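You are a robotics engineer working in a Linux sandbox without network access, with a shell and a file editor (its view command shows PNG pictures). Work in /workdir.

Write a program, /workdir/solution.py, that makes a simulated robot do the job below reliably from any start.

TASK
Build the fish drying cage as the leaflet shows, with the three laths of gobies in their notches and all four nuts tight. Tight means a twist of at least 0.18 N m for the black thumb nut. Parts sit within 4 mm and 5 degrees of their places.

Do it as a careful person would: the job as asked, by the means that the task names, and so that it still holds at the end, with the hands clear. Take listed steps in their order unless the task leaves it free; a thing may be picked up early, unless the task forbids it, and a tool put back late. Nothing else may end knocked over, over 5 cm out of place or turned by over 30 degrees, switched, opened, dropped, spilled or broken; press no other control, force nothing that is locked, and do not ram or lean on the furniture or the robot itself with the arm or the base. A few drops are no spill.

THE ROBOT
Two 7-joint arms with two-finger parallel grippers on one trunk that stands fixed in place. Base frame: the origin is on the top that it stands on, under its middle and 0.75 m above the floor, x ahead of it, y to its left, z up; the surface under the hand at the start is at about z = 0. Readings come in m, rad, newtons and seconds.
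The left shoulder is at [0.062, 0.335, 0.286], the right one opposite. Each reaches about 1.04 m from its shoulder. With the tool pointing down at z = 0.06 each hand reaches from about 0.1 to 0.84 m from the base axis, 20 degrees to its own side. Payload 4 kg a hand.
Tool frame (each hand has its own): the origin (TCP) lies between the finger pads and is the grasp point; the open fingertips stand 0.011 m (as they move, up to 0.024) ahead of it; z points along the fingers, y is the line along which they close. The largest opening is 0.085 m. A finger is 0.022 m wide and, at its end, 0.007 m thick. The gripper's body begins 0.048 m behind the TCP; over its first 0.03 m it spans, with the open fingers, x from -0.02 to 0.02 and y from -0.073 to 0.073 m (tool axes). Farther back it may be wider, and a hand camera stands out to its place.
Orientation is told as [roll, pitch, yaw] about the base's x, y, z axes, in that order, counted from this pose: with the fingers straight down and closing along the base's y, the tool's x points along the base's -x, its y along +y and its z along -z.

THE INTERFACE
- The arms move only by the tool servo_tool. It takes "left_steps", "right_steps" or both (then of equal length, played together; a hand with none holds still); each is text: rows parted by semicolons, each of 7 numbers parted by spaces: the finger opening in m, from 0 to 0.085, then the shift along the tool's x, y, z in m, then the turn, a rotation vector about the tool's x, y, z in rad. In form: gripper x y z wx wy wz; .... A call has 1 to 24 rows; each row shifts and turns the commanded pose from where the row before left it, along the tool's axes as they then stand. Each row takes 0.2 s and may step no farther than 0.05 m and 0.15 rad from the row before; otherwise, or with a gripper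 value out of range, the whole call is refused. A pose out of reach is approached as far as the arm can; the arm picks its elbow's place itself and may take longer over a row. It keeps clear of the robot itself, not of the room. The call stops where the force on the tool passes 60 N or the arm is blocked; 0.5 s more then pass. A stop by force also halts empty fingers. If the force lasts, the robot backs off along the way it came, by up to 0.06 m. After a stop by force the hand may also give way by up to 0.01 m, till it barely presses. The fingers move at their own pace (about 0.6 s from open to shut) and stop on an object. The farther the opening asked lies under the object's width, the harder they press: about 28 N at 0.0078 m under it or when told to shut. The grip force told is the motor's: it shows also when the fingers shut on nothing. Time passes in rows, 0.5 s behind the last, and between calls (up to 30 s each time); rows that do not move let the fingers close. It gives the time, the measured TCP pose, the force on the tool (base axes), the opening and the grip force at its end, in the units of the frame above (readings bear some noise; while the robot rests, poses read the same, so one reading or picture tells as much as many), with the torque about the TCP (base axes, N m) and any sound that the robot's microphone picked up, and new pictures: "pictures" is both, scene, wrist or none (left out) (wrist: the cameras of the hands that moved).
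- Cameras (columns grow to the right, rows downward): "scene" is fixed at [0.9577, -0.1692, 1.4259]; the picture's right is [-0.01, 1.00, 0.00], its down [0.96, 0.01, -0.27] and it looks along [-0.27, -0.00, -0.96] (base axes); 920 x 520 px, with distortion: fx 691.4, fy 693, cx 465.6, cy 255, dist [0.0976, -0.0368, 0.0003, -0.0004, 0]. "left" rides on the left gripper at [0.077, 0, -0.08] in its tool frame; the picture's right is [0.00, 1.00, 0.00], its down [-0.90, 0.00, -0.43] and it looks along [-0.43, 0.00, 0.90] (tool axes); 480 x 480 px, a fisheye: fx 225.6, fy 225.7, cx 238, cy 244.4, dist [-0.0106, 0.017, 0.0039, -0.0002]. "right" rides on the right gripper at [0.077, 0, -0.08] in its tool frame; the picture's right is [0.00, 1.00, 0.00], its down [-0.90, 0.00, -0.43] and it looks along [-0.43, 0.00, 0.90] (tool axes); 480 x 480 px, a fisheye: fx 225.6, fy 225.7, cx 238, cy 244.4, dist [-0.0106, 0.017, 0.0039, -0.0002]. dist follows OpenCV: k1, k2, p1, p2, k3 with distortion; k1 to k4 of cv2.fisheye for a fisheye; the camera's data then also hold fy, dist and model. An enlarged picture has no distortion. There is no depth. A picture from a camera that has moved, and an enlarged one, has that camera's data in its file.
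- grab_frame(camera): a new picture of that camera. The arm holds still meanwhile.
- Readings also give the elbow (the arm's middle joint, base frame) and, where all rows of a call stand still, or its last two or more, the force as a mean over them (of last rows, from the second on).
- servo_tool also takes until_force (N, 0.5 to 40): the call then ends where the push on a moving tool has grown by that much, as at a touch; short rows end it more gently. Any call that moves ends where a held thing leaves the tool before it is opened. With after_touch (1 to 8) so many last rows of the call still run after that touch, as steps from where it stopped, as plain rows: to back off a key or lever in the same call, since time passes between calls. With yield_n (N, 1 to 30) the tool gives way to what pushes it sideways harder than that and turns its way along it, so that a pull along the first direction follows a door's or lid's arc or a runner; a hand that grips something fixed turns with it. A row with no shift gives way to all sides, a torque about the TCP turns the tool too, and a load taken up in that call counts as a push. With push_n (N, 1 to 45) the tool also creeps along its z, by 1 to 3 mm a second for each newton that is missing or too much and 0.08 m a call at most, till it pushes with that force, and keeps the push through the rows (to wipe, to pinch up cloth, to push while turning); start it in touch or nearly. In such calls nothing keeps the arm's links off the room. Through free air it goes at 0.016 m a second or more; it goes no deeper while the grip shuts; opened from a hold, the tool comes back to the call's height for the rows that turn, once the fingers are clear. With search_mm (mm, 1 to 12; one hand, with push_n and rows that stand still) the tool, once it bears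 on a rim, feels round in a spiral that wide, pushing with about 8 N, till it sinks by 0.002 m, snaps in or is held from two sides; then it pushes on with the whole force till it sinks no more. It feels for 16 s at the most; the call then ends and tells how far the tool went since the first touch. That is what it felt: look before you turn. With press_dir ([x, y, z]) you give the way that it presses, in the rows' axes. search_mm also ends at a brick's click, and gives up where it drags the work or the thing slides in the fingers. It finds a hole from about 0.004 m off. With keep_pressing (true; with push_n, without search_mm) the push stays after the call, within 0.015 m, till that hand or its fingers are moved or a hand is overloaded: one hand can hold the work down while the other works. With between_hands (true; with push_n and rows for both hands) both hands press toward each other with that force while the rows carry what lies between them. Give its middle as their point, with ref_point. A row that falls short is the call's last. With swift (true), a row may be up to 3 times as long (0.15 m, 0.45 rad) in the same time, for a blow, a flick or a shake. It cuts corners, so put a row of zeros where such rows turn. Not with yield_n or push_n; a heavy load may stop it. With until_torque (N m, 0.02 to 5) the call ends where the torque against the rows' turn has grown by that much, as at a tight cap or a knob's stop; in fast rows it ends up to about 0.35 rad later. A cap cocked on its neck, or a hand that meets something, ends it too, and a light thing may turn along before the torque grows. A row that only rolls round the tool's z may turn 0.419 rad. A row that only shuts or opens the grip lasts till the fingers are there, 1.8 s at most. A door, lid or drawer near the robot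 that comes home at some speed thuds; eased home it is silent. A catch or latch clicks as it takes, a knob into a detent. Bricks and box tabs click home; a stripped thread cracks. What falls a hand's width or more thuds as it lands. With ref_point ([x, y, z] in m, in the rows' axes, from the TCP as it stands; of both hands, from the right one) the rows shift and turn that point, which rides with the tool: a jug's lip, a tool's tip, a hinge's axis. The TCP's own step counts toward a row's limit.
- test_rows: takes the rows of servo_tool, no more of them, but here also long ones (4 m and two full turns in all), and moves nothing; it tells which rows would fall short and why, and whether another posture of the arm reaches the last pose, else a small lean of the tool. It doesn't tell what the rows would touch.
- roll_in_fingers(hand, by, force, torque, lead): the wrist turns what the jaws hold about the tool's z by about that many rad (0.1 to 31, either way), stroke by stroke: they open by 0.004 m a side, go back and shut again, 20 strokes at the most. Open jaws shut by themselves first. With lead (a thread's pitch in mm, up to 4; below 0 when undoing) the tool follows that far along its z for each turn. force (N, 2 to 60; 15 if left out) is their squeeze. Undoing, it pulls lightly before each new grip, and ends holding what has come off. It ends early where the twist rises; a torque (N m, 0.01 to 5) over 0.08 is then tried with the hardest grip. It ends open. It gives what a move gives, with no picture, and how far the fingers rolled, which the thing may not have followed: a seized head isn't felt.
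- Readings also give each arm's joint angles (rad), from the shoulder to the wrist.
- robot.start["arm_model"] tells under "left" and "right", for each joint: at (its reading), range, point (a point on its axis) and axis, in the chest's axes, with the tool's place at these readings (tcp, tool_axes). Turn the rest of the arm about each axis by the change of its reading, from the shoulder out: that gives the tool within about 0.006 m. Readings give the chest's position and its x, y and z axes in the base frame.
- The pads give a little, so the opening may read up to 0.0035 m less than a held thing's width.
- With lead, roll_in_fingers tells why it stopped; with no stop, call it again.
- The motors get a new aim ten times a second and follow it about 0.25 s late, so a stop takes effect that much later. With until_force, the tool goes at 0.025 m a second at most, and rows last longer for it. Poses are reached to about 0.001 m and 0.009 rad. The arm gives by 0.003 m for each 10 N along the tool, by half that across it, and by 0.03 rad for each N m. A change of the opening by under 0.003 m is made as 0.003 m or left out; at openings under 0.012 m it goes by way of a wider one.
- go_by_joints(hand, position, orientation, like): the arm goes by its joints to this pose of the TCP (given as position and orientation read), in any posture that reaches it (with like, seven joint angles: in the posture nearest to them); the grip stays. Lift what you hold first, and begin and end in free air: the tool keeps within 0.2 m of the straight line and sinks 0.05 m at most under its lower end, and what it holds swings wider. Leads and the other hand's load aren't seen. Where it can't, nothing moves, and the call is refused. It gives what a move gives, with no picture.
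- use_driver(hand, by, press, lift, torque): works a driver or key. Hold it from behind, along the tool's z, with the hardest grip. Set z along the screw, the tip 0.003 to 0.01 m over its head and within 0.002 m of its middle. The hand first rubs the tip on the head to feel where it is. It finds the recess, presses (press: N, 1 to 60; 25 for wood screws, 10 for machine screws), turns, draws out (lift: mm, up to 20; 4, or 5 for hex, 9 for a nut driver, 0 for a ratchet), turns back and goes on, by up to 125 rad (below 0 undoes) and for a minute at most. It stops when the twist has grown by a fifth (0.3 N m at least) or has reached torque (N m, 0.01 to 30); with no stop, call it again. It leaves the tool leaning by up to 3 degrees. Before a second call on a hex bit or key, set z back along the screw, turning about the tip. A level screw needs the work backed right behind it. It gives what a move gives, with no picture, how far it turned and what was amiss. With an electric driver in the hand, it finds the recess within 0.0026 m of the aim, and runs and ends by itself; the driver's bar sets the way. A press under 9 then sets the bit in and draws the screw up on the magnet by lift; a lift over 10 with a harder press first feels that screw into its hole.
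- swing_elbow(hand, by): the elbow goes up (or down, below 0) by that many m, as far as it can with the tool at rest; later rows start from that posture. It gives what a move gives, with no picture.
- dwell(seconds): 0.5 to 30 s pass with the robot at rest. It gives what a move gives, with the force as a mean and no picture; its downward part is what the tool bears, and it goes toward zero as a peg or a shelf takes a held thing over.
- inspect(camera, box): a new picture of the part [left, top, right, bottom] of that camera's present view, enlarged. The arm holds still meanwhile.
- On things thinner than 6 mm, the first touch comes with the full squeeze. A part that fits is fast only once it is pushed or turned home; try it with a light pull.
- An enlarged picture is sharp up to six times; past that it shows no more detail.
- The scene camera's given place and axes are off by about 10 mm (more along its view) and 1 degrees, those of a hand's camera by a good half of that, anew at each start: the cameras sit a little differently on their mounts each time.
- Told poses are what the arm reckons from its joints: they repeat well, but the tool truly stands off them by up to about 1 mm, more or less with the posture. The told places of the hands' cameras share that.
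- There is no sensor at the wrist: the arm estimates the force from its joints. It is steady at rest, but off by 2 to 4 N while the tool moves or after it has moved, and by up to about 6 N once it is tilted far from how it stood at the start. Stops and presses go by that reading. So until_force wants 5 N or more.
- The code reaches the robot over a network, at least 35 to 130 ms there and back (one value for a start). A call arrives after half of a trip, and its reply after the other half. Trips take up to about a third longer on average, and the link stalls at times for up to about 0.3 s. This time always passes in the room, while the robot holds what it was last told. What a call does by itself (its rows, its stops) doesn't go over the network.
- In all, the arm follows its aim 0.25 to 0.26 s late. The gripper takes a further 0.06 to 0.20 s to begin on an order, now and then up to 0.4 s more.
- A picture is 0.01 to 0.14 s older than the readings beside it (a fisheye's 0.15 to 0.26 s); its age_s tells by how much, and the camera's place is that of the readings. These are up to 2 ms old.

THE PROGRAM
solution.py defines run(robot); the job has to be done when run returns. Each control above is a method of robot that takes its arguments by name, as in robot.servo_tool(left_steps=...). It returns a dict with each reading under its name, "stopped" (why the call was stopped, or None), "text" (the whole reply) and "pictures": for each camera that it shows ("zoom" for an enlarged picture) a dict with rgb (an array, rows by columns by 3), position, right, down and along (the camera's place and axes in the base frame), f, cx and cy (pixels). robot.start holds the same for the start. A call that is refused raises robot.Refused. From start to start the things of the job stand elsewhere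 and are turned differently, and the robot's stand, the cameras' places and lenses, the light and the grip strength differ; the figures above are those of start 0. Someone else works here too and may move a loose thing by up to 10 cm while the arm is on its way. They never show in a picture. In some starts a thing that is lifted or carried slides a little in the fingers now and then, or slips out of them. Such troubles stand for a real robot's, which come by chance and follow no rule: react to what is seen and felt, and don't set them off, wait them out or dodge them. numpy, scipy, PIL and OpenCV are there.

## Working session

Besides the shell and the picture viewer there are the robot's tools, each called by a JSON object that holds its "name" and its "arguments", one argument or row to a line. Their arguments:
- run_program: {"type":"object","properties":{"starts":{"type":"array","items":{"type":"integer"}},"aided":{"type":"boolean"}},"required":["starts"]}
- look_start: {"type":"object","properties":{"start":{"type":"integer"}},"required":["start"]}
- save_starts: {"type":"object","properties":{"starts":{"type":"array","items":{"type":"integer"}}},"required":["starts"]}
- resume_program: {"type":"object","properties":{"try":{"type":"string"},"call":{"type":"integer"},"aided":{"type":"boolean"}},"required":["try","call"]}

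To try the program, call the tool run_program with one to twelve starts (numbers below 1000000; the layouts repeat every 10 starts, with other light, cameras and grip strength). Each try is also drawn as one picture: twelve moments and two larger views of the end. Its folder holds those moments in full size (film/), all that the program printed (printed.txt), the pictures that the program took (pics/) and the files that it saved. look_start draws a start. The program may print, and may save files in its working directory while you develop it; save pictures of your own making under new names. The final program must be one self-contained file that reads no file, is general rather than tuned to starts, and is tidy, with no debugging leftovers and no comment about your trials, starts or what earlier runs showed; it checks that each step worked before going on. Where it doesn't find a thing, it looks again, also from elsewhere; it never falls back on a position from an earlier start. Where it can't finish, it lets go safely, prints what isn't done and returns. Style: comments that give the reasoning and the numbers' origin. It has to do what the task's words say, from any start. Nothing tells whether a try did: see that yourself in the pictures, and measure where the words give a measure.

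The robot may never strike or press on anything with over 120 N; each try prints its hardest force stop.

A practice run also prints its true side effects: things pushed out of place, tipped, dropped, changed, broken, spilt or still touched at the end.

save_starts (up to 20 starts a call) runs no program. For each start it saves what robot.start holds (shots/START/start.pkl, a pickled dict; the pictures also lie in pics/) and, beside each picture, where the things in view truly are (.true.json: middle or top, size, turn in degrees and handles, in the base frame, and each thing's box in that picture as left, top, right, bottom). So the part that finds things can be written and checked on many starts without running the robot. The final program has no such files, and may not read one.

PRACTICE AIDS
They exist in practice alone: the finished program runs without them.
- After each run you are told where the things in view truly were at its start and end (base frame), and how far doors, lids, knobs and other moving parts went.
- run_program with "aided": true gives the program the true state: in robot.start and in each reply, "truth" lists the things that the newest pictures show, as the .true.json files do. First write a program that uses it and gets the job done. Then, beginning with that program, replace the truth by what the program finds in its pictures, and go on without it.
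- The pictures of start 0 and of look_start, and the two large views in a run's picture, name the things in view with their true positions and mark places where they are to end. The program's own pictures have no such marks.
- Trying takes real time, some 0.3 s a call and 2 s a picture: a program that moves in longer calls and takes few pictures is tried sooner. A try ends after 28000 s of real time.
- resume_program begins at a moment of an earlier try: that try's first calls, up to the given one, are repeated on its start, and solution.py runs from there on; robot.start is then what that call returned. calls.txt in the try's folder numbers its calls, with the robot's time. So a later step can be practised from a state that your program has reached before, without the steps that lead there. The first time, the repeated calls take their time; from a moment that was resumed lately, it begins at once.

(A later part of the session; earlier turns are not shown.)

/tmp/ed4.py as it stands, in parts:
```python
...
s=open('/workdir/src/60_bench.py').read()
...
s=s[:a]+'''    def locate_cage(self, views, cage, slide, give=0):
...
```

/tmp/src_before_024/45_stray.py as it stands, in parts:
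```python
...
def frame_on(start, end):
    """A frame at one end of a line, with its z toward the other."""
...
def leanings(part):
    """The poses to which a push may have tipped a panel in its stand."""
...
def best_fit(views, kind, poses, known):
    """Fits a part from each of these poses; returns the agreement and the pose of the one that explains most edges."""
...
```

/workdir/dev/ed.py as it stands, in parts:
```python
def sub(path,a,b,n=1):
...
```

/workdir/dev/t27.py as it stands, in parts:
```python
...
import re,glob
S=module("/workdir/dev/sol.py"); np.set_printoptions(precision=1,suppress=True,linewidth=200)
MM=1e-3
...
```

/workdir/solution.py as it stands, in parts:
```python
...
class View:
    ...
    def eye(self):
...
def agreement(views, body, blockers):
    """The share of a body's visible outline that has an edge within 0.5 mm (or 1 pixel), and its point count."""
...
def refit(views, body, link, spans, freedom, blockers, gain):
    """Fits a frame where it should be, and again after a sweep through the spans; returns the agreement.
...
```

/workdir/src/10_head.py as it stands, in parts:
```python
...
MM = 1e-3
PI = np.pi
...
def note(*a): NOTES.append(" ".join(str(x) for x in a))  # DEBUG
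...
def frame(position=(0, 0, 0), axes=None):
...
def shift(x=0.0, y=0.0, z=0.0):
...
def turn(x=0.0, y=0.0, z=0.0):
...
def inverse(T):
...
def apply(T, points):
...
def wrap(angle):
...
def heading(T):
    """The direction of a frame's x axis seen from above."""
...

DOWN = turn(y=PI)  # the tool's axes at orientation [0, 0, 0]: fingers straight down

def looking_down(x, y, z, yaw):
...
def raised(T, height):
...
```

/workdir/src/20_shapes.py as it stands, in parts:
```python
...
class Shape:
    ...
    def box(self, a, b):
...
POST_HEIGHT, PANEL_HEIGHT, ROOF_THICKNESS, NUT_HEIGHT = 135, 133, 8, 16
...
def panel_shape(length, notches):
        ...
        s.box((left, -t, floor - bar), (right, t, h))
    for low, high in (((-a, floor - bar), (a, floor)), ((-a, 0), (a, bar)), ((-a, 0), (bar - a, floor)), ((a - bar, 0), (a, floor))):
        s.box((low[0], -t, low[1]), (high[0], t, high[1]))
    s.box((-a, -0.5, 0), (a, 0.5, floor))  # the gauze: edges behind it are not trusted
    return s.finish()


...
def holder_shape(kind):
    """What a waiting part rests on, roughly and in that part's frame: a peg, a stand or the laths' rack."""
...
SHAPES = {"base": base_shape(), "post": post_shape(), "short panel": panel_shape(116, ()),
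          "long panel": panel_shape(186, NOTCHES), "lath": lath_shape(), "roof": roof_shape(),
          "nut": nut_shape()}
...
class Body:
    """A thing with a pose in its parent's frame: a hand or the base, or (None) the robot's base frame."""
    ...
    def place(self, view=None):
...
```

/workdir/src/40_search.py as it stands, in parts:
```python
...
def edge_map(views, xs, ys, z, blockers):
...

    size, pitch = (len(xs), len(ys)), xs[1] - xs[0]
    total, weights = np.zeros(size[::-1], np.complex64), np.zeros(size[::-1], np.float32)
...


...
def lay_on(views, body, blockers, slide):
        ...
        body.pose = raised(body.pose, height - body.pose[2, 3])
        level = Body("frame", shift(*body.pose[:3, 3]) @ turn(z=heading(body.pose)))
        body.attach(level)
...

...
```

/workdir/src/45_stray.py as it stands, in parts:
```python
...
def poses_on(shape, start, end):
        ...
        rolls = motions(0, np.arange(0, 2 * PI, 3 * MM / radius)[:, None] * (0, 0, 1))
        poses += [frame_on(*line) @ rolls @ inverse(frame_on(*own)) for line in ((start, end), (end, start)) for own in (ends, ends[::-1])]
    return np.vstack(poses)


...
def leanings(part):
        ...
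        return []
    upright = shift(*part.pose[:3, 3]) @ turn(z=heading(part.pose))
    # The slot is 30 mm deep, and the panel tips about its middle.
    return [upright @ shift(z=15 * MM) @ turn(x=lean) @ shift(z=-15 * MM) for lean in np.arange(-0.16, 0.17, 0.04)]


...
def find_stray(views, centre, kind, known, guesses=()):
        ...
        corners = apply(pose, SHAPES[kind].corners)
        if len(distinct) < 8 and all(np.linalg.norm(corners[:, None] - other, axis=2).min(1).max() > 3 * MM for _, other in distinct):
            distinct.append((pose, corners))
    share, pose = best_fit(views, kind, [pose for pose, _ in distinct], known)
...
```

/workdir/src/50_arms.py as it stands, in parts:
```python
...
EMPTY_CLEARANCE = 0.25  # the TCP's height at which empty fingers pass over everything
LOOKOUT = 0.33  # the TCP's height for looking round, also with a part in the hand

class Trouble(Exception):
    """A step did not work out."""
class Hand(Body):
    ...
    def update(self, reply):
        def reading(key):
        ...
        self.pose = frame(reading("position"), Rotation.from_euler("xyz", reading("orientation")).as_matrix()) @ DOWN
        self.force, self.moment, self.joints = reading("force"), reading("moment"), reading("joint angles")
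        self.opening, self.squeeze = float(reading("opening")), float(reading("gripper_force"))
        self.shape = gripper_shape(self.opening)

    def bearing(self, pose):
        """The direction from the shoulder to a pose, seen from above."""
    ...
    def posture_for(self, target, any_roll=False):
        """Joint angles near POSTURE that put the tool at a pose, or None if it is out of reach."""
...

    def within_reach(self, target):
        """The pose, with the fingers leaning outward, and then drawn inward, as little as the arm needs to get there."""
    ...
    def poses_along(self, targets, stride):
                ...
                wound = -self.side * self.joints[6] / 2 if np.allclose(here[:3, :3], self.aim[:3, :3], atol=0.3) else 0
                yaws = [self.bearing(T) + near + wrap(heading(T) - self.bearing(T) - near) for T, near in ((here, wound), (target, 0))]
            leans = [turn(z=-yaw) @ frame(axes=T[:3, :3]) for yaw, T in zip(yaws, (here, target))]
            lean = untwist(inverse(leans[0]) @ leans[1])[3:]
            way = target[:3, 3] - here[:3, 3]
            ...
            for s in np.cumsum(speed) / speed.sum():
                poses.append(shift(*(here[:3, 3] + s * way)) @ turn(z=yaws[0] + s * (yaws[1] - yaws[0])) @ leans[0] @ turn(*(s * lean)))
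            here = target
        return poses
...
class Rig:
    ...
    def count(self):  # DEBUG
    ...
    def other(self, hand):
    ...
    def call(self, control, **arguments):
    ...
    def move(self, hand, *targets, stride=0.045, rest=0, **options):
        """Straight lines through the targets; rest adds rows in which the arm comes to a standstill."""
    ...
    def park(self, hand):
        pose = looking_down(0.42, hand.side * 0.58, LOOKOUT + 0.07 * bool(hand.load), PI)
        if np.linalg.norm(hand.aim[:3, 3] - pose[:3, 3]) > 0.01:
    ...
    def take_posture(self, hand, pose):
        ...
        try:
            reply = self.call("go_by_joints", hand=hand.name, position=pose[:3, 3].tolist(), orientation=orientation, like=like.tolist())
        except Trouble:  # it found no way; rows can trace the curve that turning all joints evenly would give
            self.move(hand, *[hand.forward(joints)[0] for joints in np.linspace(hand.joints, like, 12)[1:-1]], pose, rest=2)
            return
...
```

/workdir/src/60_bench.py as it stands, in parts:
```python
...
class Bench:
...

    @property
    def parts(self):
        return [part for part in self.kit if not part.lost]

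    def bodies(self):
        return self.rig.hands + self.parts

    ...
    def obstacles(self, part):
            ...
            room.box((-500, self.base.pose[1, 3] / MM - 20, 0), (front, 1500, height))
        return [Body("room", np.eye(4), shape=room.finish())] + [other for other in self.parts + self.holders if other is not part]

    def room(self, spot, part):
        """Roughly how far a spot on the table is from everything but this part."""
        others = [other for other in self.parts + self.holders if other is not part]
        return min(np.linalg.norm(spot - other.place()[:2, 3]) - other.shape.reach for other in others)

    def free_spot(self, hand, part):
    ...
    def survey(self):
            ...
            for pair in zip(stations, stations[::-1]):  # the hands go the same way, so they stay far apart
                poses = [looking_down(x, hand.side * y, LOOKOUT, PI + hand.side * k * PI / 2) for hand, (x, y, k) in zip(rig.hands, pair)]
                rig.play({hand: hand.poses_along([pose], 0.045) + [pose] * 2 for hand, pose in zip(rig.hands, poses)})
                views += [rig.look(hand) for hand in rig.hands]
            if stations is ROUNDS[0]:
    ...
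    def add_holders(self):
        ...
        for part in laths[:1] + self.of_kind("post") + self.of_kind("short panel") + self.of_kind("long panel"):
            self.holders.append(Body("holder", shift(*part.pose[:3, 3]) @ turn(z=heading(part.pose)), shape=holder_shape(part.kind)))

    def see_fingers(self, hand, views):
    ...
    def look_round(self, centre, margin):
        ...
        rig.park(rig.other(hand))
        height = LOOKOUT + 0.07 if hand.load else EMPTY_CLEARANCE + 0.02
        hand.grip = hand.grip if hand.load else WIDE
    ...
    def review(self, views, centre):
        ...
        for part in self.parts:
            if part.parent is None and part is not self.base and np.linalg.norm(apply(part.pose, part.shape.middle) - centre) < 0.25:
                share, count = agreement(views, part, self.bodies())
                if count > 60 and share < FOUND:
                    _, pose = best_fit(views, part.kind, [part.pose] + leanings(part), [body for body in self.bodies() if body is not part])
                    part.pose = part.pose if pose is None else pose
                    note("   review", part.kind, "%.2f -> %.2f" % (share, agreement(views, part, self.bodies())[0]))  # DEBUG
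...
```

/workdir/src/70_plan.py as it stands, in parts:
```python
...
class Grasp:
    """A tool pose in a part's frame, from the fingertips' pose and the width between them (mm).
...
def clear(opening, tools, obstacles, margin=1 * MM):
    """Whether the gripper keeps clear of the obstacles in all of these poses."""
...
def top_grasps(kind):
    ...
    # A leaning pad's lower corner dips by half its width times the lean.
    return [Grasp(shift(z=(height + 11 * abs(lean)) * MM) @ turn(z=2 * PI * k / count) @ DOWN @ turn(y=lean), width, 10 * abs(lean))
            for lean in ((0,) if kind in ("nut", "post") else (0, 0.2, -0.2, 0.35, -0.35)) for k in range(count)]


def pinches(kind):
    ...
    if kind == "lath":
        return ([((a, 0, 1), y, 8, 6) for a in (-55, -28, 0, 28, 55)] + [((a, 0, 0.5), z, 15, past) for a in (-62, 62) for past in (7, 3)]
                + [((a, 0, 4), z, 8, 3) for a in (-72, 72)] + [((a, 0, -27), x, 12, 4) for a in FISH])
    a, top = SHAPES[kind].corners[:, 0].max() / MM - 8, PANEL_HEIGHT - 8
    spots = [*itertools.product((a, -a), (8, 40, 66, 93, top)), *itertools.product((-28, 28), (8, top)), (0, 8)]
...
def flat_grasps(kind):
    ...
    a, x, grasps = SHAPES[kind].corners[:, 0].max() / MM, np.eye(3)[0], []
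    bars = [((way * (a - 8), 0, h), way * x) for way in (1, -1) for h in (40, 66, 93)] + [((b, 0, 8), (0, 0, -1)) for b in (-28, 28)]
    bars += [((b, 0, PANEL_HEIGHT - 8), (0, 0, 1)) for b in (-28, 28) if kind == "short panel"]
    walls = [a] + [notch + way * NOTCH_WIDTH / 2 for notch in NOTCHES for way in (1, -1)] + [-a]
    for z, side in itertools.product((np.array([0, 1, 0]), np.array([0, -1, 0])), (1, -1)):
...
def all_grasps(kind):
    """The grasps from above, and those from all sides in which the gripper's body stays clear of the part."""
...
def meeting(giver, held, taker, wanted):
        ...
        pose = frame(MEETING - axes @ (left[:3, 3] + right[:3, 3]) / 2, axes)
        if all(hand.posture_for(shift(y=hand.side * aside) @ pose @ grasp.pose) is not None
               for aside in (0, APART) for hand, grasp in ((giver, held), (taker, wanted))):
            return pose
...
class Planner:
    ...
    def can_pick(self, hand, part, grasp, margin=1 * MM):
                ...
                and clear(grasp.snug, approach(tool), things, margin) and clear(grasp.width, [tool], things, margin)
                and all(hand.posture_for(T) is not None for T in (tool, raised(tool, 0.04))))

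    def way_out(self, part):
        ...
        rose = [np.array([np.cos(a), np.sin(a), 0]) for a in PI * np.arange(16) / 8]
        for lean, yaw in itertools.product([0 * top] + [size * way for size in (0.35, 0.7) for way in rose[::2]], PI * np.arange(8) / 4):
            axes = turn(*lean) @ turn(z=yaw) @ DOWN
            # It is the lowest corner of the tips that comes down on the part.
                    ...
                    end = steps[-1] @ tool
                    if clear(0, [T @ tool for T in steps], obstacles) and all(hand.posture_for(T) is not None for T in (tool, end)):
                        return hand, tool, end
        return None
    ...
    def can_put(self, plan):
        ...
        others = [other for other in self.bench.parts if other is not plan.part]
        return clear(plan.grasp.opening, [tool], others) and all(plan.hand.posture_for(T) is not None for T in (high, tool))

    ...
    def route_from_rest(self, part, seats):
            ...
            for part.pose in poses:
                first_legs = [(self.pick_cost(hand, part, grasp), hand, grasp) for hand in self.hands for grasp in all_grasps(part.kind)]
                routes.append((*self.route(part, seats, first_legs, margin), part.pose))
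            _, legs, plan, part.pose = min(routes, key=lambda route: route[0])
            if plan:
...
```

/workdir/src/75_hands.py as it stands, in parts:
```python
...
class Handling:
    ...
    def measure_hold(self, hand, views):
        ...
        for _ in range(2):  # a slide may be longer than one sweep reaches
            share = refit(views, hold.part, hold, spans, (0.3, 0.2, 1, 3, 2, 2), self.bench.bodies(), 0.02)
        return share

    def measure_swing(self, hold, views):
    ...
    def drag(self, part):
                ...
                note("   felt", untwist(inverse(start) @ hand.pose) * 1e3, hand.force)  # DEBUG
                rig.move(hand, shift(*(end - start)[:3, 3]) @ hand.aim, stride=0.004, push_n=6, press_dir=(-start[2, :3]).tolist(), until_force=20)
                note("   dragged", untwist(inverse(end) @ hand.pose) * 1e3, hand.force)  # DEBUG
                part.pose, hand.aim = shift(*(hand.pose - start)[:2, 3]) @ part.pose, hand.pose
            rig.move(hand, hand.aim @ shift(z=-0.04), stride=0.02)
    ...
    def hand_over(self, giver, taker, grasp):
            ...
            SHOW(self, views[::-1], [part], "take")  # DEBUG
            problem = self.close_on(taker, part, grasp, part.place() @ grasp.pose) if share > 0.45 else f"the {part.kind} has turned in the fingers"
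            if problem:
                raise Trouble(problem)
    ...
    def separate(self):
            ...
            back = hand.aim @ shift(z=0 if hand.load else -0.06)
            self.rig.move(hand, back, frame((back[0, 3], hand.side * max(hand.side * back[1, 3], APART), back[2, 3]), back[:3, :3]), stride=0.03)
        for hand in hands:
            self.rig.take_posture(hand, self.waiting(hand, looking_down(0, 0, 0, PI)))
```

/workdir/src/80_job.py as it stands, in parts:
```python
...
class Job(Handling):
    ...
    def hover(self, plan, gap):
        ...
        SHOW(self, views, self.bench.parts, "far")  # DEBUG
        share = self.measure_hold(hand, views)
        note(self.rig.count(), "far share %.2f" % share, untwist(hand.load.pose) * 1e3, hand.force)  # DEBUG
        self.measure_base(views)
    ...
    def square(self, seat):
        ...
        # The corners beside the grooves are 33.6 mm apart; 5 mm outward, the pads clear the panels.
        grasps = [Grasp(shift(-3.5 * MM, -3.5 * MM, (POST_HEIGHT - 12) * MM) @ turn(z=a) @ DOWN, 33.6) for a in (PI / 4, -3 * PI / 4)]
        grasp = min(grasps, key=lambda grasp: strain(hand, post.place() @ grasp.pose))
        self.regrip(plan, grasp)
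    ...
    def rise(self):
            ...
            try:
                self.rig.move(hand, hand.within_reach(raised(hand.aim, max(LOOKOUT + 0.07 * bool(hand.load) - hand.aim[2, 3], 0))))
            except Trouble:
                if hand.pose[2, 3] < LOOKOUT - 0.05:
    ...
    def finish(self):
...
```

```bash
cd /workdir && cat dev/hook.py dev/exp_job.py dev/ed.py; ls runs | tail -5
```

```text
# ======================= development hook (not part of the final program)
import pickle as _pickle, time as _time, traceback as _tb
class _Logged:
    def __init__(s, robot):
        s._r = robot; s.start = robot.start; s.Refused = robot.Refused; s.log = [("start", {}, s._strip(robot.start))]; s.t0=_time.time(); s.spent={}; s.first=s.log[0][2]; s.offset=0; s.t=0
    def _strip(s, r):
        r = dict(r)
        if r.get("pictures"):
            r["pictures"] = {c: dict(p, rgb=cv2.imencode(".png", np.asarray(p["rgb"]))[1]) for c, p in r["pictures"].items()}
        return r
    def __getattr__(s, name):
        f = getattr(s._r, name)
        def g(**k):
            t=_time.time()
            try: r = f(**k)
            except s.Refused as e:
                s.log.append((name, k, {"refused": str(e)})); print("REFUSED", name, e); raise
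            s.spent[name]=s.spent.get(name,0)+_time.time()-t
            s.log.append((name, k, s._strip(r))); s.t=r.get('t',s.t)
            if r.get("stopped") or name in ("roll_in_fingers",) or "search_mm" in k or "sound" in r["text"].lower():
                note("   call", len(s.log)-1, name, "STOP", str(r.get("stopped")).replace("the force on the tool changed by as much as was asked; the commanded pose now lies on the row's line, as far along as the tool got","touch"), "|", " / ".join(l for l in r["text"].split("\n") if not l.startswith(("left_","right_","chest","left joints","right joints","stopped in")))[:400])
            return r
        return g
def _wrap(fn):
    def run(robot):
        L = _Logged(robot)
        try: fn(L)
        except Exception: note(_tb.format_exc()); print(_tb.format_exc().strip().split('\n')[-1][:200])
        finally:
            import os; note("cwd", os.getcwd())
            _pickle.dump(L.log, open("log.pkl", "wb")); open("notes.txt", "w").write("\n".join(NOTES)+"\n")
            print("real s", round(_time.time()-L.t0), "cpu", round(_time.process_time()), {k:round(v) for k,v in L.spent.items()}, "calls", len(L.log))
    return run
def _draw(view, bodies, blockers, up=1.25):
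    im = cv2.resize(view.rgb.astype(np.uint8), None, fx=up, fy=up, interpolation=cv2.INTER_CUBIC)
    for c in contours([view], bodies, blockers):
        off, st = c.nearest_edges(0.3e-3); ok = (np.abs(off) < np.maximum(1, 0.5e-3 * c.scale)) & (st > FAINT)
        for u, cr, o in zip(c.pixels, c.crease, ok):
            cv2.circle(im, tuple(int(a) for a in np.round(((u + .5) * up - .5) * 16)), 13, ((0, 255, 0) if not cr else (0, 200, 255)) if o else (255, 0, 0), -1, cv2.LINE_AA, 4)
    return im
def SHOW(job, views, bodies, label):
    im = np.hstack([_draw(v, bodies, getattr(job, "bench", job).bodies()) for v in views[:6]])
    cv2.imwrite("v%04d_%s.jpg" % (int(job.rig.count()[1:]), label), im[..., ::-1], [cv2.IMWRITE_JPEG_QUALITY, 88])
def SNAP(job, task=None):
    if not job.bench.base: return
    parts = job.bench.kit; L = job.rig.robot; H = job.rig.hands
    def pl(p): return (H.index(p.hand), parts.index(p.part), top_grasps(p.part.kind).index(p.grasp), p.variant, (p.seen, p.tight, p.final, p.tries))
    st = dict(start=L.first, bench={k: v for k, v in job.bench.__dict__.items() if isinstance(v, (float, np.ndarray))}, hands=[(h.camera.pose, h.aim, h.grip) for h in H],
              parts=[(p.kind, p.place(), p.lost, p.strayed) for p in parts], holders=[(h.pose, h.shape.boxes) for h in job.bench.holders],
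              loads=[h.load and (parts.index(h.load.part), all_grasps(h.load.part.kind).index(h.load.grasp), h.load.pose, h.load.home) for h in H],
              seats=[[pl(s.plan) if s.plan else None for s in step] for step in job.steps])
    n = len(L.log) - 1 + L.offset
    _pickle.dump(st, open("state%04d.pkl" % n, "wb")); note("== state", n, "t", job.rig.robot.t, task[0].__name__ if task else "")
def _load(job, st):
    H = job.rig.hands
    for h, (c, a, g) in zip(H, st["hands"]): h.camera.pose, h.aim, h.grip = c, a, g
    b = job.bench; b.__dict__.update(st["bench"]); b.kit = [Part(v[0], v[1]) for v in st["parts"]]; b.holders = []
    for p, v in zip(b.kit, st["parts"]):
        if v[2:]: p.lost, p.strayed = v[2:]
    b.base = b.of_kind("base")[0]
    for T, boxes in st["holders"]:
        sh = Shape(); sh.boxes = list(boxes / MM); b.holders.append(Body("holder", T, shape=sh.finish()))
    for h, v in zip(H, st.get("loads", ())):
        if v:
            p = b.kit[v[0]]; h.load = Hold(h, p, all_grasps(p.kind)[v[1]]); h.load.pose, h.load.home = v[2:]
    for step, S in zip(job.steps, st["seats"]):
        for s, v in zip(step, S):
            if v:
                p = b.kit[v[1]]
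                if isinstance(v[2], dict): g = min(top_grasps(p.kind), key=lambda g: np.abs(g.pose - v[2]["pose"]).sum()); flags = (True, False, False, 0)
                else: g, flags = top_grasps(p.kind)[v[2]], v[4]
                s.plan = q = Plan(H[v[0]], p, g, s, v[3]); p.attach(b.base); q.seen, q.tight, q.final, q.tries = flags
def _start():
    import os, re
    return int(re.search(r"start(\d+)", os.getcwd()).group(1))
def _drop(job, hand, poses, row):
    """Follows the poses and lets go in mid-move at the given row, as a slip would."""
    rig, hold = job.rig, hand.load
    row = min(row, len(poses) - 1); poses = (poses + poses[-1:] * 2)[:row + 2]
    text = hand.steps(poses[:row]); hand.grip = hold.grasp.opening + 0.01; text += "; " + hand.steps(poses[row:])
    r = rig.call("servo_tool", **{hand.name + "_steps": text})
    if r["stopped"]: hand.aim = hand.pose
    hand.load = None; hold.part.lose(); rig.call("dwell", seconds=1.5)
    note("DROP", rig.count(), hold.part.kind, "row", row, "at", hold.part.pose[:3, 3] * 1e3)
def _resume(robot, run, n):
    st = _pickle.load(open("/workdir/runs/%s/state%04d.pkl" % (run, n), "rb"))
    robot.first = st["start"]; robot.offset = n
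    robot.start = dict(st["start"], pictures={c: dict(p, rgb=cv2.imdecode(p["rgb"], 1)) for c, p in st["start"]["pictures"].items()})
    job = Job(robot); job.rig.call("dwell", seconds=0.5); _load(job, st)
    return job
run=_wrap(run)
def sub(path,a,b,n=1):
    path='/workdir/src/'+path if '/' not in path else path
    s=open(path).read(); assert s.count(a)>=1,(path,a); open(path,'w').write(s.replace(a,b) if n==0 else s.replace(a,b,n))
029_start104
030_start104
031_start104
032_start106
033_start106
```

```bash
cd /workdir && cp solution.py /tmp/before.py && cat > /tmp/tidy.py <<'E'
import sys; sys.path.insert(0,'/workdir/dev')
from ed import sub
sub('20_shapes.py','''    for low, high in (((-a, floor - bar), (a, floor)), ((-a, 0), (a, bar)), ((-a, 0), (bar - a, floor)), ((a - bar, 0), (a, floor))):
        s.box((low[0], -t, low[1]), (high[0], t, high[1]))
''','''    for left, low, right, high in ((-a, floor - bar, a, floor), (-a, 0, a, bar), (-a, 0, bar - a, floor), (a - bar, 0, a, floor)):
        s.box((left, -t, low), (right, t, high))
''')
sub('40_search.py','size, pitch = (len(xs), len(ys)), xs[1] - xs[0]','size = len(xs), len(ys)')
sub('45_stray.py','''        poses += [frame_on(*line) @ rolls @ inverse(frame_on(*own)) for line in ((start, end), (end, start)) for own in (ends, ends[::-1])]
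''','''        poses += [frame_on(*line) @ rolls @ inverse(frame_on(*own))
                  for line in ((start, end), (end, start)) for own in (ends, ends[::-1])]
''')
sub('45_stray.py','''        if len(distinct) < 8 and all(np.linalg.norm(corners[:, None] - other, axis=2).min(1).max() > 3 * MM for _, other in distinct):
''','''        apart = [np.linalg.norm(corners[:, None] - other, axis=2).min(1).max() for _, other in distinct]
        if len(distinct) < 8 and min(apart, default=np.inf) > 3 * MM:
''')
sub('50_arms.py','''        self.force, self.moment, self.joints = reading("force"), reading("moment"), reading("joint angles")
        self.opening, self.squeeze = float(reading("opening")), float(reading("gripper_force"))
''','''        self.force, self.moment = reading("force"), reading("moment")  # DEBUG
        self.joints, self.opening, self.squeeze = reading("joint angles"), float(reading("opening")), float(reading("gripper_force"))
'''.replace('''self.joints, self.opening, self.squeeze = reading("joint angles"), float''','''self.joints = reading("joint angles")
        self.opening, self.squeeze = float'''))
sub('50_arms.py','''                yaws = [self.bearing(T) + near + wrap(heading(T) - self.bearing(T) - near) for T, near in ((here, wound), (target, 0))]
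''','''                yaws = [self.bearing(T) + near + wrap(heading(T) - self.bearing(T) - near)
                        for T, near in ((here, wound), (target, 0))]
''')
sub('50_arms.py','''                poses.append(shift(*(here[:3, 3] + s * way)) @ turn(z=yaws[0] + s * (yaws[1] - yaws[0])) @ leans[0] @ turn(*(s * lean)))
''','''                yaw = yaws[0] + s * (yaws[1] - yaws[0])
                poses.append(shift(*(here[:3, 3] + s * way)) @ turn(z=yaw) @ leans[0] @ turn(*(s * lean)))
''')
sub('50_arms.py','''            reply = self.call("go_by_joints", hand=hand.name, position=pose[:3, 3].tolist(), orientation=orientation, like=like.tolist())
''','''            reply = self.call("go_by_joints", hand=hand.name, position=pose[:3, 3].tolist(), orientation=orientation,
                              like=like.tolist())
''')
sub('60_bench.py','''        return [Body("room", np.eye(4), shape=room.finish())] + [other for other in self.parts + self.holders if other is not part]

    def room(self, spot, part):
        """Roughly how far a spot on the table is from everything but this part."""
        others = [other for other in self.parts + self.holders if other is not part]
        return min(np.linalg.norm(spot - other.place()[:2, 3]) - other.shape.reach for other in others)
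''','''        return [Body("room", np.eye(4), shape=room.finish())] + self.all_but(part)

    def all_but(self, part):
        return [other for other in self.parts + self.holders if other is not part]

    def room(self, spot, part):
        """Roughly how far a spot on the table is from everything but this part."""
        return min(np.linalg.norm(spot - other.place()[:2, 3]) - other.shape.reach for other in self.all_but(part))
''')
sub('60_bench.py','''                poses = [looking_down(x, hand.side * y, LOOKOUT, PI + hand.side * k * PI / 2) for hand, (x, y, k) in zip(rig.hands, pair)]
''','''                poses = [looking_down(x, hand.side * y, LOOKOUT, PI + hand.side * k * PI / 2)
                         for hand, (x, y, k) in zip(rig.hands, pair)]
''')
sub('60_bench.py','''            self.holders.append(Body("holder", shift(*part.pose[:3, 3]) @ turn(z=heading(part.pose)), shape=holder_shape(part.kind)))
''','''            self.holders.append(Body("holder", upright(part.pose), shape=holder_shape(part.kind)))
''')
sub('10_head.py','''DOWN = turn(y=PI)''','''def upright(T):
    """The frame at the same place and with the same heading whose z points straight up."""
    return shift(*T[:3, 3]) @ turn(z=heading(T))


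DOWN = turn(y=PI)''')
sub('40_search.py','level = Body("frame", shift(*body.pose[:3, 3]) @ turn(z=heading(body.pose)))','level = Body("frame", upright(body.pose))')
sub('45_stray.py','''    upright = shift(*part.pose[:3, 3]) @ turn(z=heading(part.pose))
    # The slot is 30 mm deep, and the panel tips about its middle.
    return [upright @ shift(z=15 * MM) @ turn(x=lean) @ shift(z=-15 * MM) for lean in np.arange(-0.16, 0.17, 0.04)]
''','''    # The slot is 30 mm deep, and the panel tips about its middle.
    return [upright(part.pose) @ shift(z=15 * MM) @ turn(x=lean) @ shift(z=-15 * MM) for lean in np.arange(-0.16, 0.17, 0.04)]
''')
sub('60_bench.py','''            if part.parent is None and part is not self.base and np.linalg.norm(apply(part.pose, part.shape.middle) - centre) < 0.25:
''','''            near = np.linalg.norm(apply(part.pose, part.shape.middle) - centre) < 0.25
            if near and part.parent is None and part is not self.base:
''')
sub('60_bench.py','''                    _, pose = best_fit(views, part.kind, [part.pose] + leanings(part), [body for body in self.bodies() if body is not part])
''','''                    others = [body for body in self.bodies() if body is not part]
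                    _, pose = best_fit(views, part.kind, [part.pose] + leanings(part), others)
''')
sub('70_plan.py','''    return [Grasp(shift(z=(height + 11 * abs(lean)) * MM) @ turn(z=2 * PI * k / count) @ DOWN @ turn(y=lean), width, 10 * abs(lean))
''','''    return [Grasp(shift(z=(height + 11 * abs(lean)) * MM) @ turn(z=2 * PI * k / count) @ DOWN @ turn(y=lean),
                  width, 10 * abs(lean))
''')
sub('70_plan.py','''        return ([((a, 0, 1), y, 8, 6) for a in (-55, -28, 0, 28, 55)] + [((a, 0, 0.5), z, 15, past) for a in (-62, 62) for past in (7, 3)]
''','''        return ([((a, 0, 1), y, 8, 6) for a in (-55, -28, 0, 28, 55)]
                + [((a, 0, 0.5), z, 15, past) for a in (-62, 62) for past in (7, 3)]
''')
sub('70_plan.py','''    bars = [((way * (a - 8), 0, h), way * x) for way in (1, -1) for h in (40, 66, 93)] + [((b, 0, 8), (0, 0, -1)) for b in (-28, 28)]
''','''    bars = [((way * (a - 8), 0, h), way * x) for way in (1, -1) for h in (40, 66, 93)]
    bars += [((b, 0, 8), (0, 0, -1)) for b in (-28, 28)]
''')
sub('70_plan.py','''        for lean, yaw in itertools.product([0 * top] + [size * way for size in (0.35, 0.7) for way in rose[::2]], PI * np.arange(8) / 4):
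''','''        leans = [0 * top] + [size * way for size in (0.35, 0.7) for way in rose[::2]]
        for lean, yaw in itertools.product(leans, PI * np.arange(8) / 4):
''')
sub('70_plan.py','''                    if clear(0, [T @ tool for T in steps], obstacles) and all(hand.posture_for(T) is not None for T in (tool, end)):
''','''                    if clear(0, [T @ tool for T in steps], obstacles) and hand.reaches(tool, end):
''')
sub('70_plan.py','and all(hand.posture_for(T) is not None for T in (tool, raised(tool, 0.04))))','and hand.reaches(tool, raised(tool, 0.04)))')
sub('70_plan.py','and all(plan.hand.posture_for(T) is not None for T in (high, tool))','and plan.hand.reaches(high, tool)')
sub('70_plan.py','''        if all(hand.posture_for(shift(y=hand.side * aside) @ pose @ grasp.pose) is not None
''','''        if all(hand.reaches(shift(y=hand.side * aside) @ pose @ grasp.pose)
''')
sub('50_arms.py','''    def within_reach(self, target):''','''    def reaches(self, *targets):
        return all(self.posture_for(target) is not None for target in targets)

    def within_reach(self, target):''')
sub('70_plan.py','''                first_legs = [(self.pick_cost(hand, part, grasp), hand, grasp) for hand in self.hands for grasp in all_grasps(part.kind)]
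''','''                first_legs = [(self.pick_cost(hand, part, grasp), hand, grasp)
                              for hand in self.hands for grasp in all_grasps(part.kind)]
''')
sub('75_hands.py','''                rig.move(hand, shift(*(end - start)[:3, 3]) @ hand.aim, stride=0.004, push_n=6, press_dir=(-start[2, :3]).tolist(), until_force=20)
''','''                rig.move(hand, shift(*(end - start)[:3, 3]) @ hand.aim, stride=0.004,
                         push_n=6, press_dir=(-start[2, :3]).tolist(), until_force=20)
''')
sub('75_hands.py','''            problem = self.close_on(taker, part, grasp, part.place() @ grasp.pose) if share > 0.45 else f"the {part.kind} has turned in the fingers"
''','''            if share <= 0.45:
                raise Trouble(f"the {part.kind} has turned in the fingers")
            problem = self.close_on(taker, part, grasp, part.place() @ grasp.pose)
''')
sub('75_hands.py','''            self.rig.move(hand, back, frame((back[0, 3], hand.side * max(hand.side * back[1, 3], APART), back[2, 3]), back[:3, :3]), stride=0.03)
''','''            self.rig.move(hand, back, shift(y=hand.side * max(APART - hand.side * back[1, 3], 0)) @ back, stride=0.03)
''')
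sub('80_job.py','''        grasps = [Grasp(shift(-3.5 * MM, -3.5 * MM, (POST_HEIGHT - 12) * MM) @ turn(z=a) @ DOWN, 33.6) for a in (PI / 4, -3 * PI / 4)]
''','''        tips = shift(-3.5 * MM, -3.5 * MM, (POST_HEIGHT - 12) * MM)
        grasps = [Grasp(tips @ turn(z=a) @ DOWN, 33.6) for a in (PI / 4, -3 * PI / 4)]
''')
sub('80_job.py','''                self.rig.move(hand, hand.within_reach(raised(hand.aim, max(LOOKOUT + 0.07 * bool(hand.load) - hand.aim[2, 3], 0))))
''','''                self.rig.move(hand, hand.within_reach(raised(hand.aim, max(hand.lookout - hand.aim[2, 3], 0))))
''')
sub('50_arms.py','looking_down(0.42, hand.side * 0.58, LOOKOUT + 0.07 * bool(hand.load), PI)','looking_down(0.42, hand.side * 0.58, hand.lookout, PI)')
sub('60_bench.py','height = LOOKOUT + 0.07 if hand.load else EMPTY_CLEARANCE + 0.02','height = hand.lookout if hand.load else EMPTY_CLEARANCE + 0.02')
sub('50_arms.py','''    def bearing(self, pose):''','''    @property
    def lookout(self):
        """A height at which the hand passes over everything, with any part hanging from it."""
        return LOOKOUT + 0.07 * bool(self.load)

    def bearing(self, pose):''')
sub('50_arms.py',"LOOKOUT = 0.33  # the TCP's height for looking round, also with a part in the hand","LOOKOUT = 0.33  # the TCP's height for looking round")
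sub('80_job.py','''        share = self.measure_hold(hand, views)
        note(self.rig.count(), "far share %.2f" % share, untwist''','''        self.measure_hold(hand, views)
        note(self.rig.count(), "far share %.2f" % agreement(views, part, self.bench.bodies())[0], untwist''')
sub('75_hands.py','''            share = refit(views, hold.part, hold, spans, (0.3, 0.2, 1, 3, 2, 2), self.bench.bodies(), 0.02)
        return share
''','''            refit(views, hold.part, hold, spans, (0.3, 0.2, 1, 3, 2, 2), self.bench.bodies(), 0.02)
''')
E
python3 /tmp/tidy.py && grep -n "measure_hold" src/*.py dev/*.py | grep -v "^dev/sol" | cut -c1-150; ./build.sh && awk 'length>130{print FNR": "length}' solution.py; python3 -c "
import sys; sys.path.insert(0,'/workdir'); import solution as s
import importlib.util as u
sp=u.spec_from_file_location('b','/tmp/before.py'); b=u.module_from_spec(sp); sp.loader.exec_module(b)
import numpy as np
for k in s.SHAPES: print(k, np.array_equal(s.SHAPES[k].boxes,b.SHAPES[k].boxes), np.array_equal(s.SHAPES[k].points,b.SHAPES[k].points))
"
```

```text
src/75_hands.py:36:    def measure_hold(self, hand, views):
src/80_job.py:67:        self.measure_hold(plan.hand, self.observe(plan.hand, plan.part))
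src/80_job.py:130:        self.measure_hold(hand, views)
src/80_job.py:160:                self.measure_hold(hand, views)
dev/exp_feel.py:20:            views = job.observe(hand, part); job.measure_hold(hand, views); job.measure_base(views)
dev/exp_feel.py:26:                views = job.observe(hand, part); job.measure_hold(hand, views)
dev/exp_nut2.py:24:            views = job.observe(hand, part); job.measure_hold(hand, views); bench.locate_cage(views, job.cage(), 8)
2373 solution.py
base True True
post True True
short panel True True
long panel True True
lath True True
roof True True
nut True True
```

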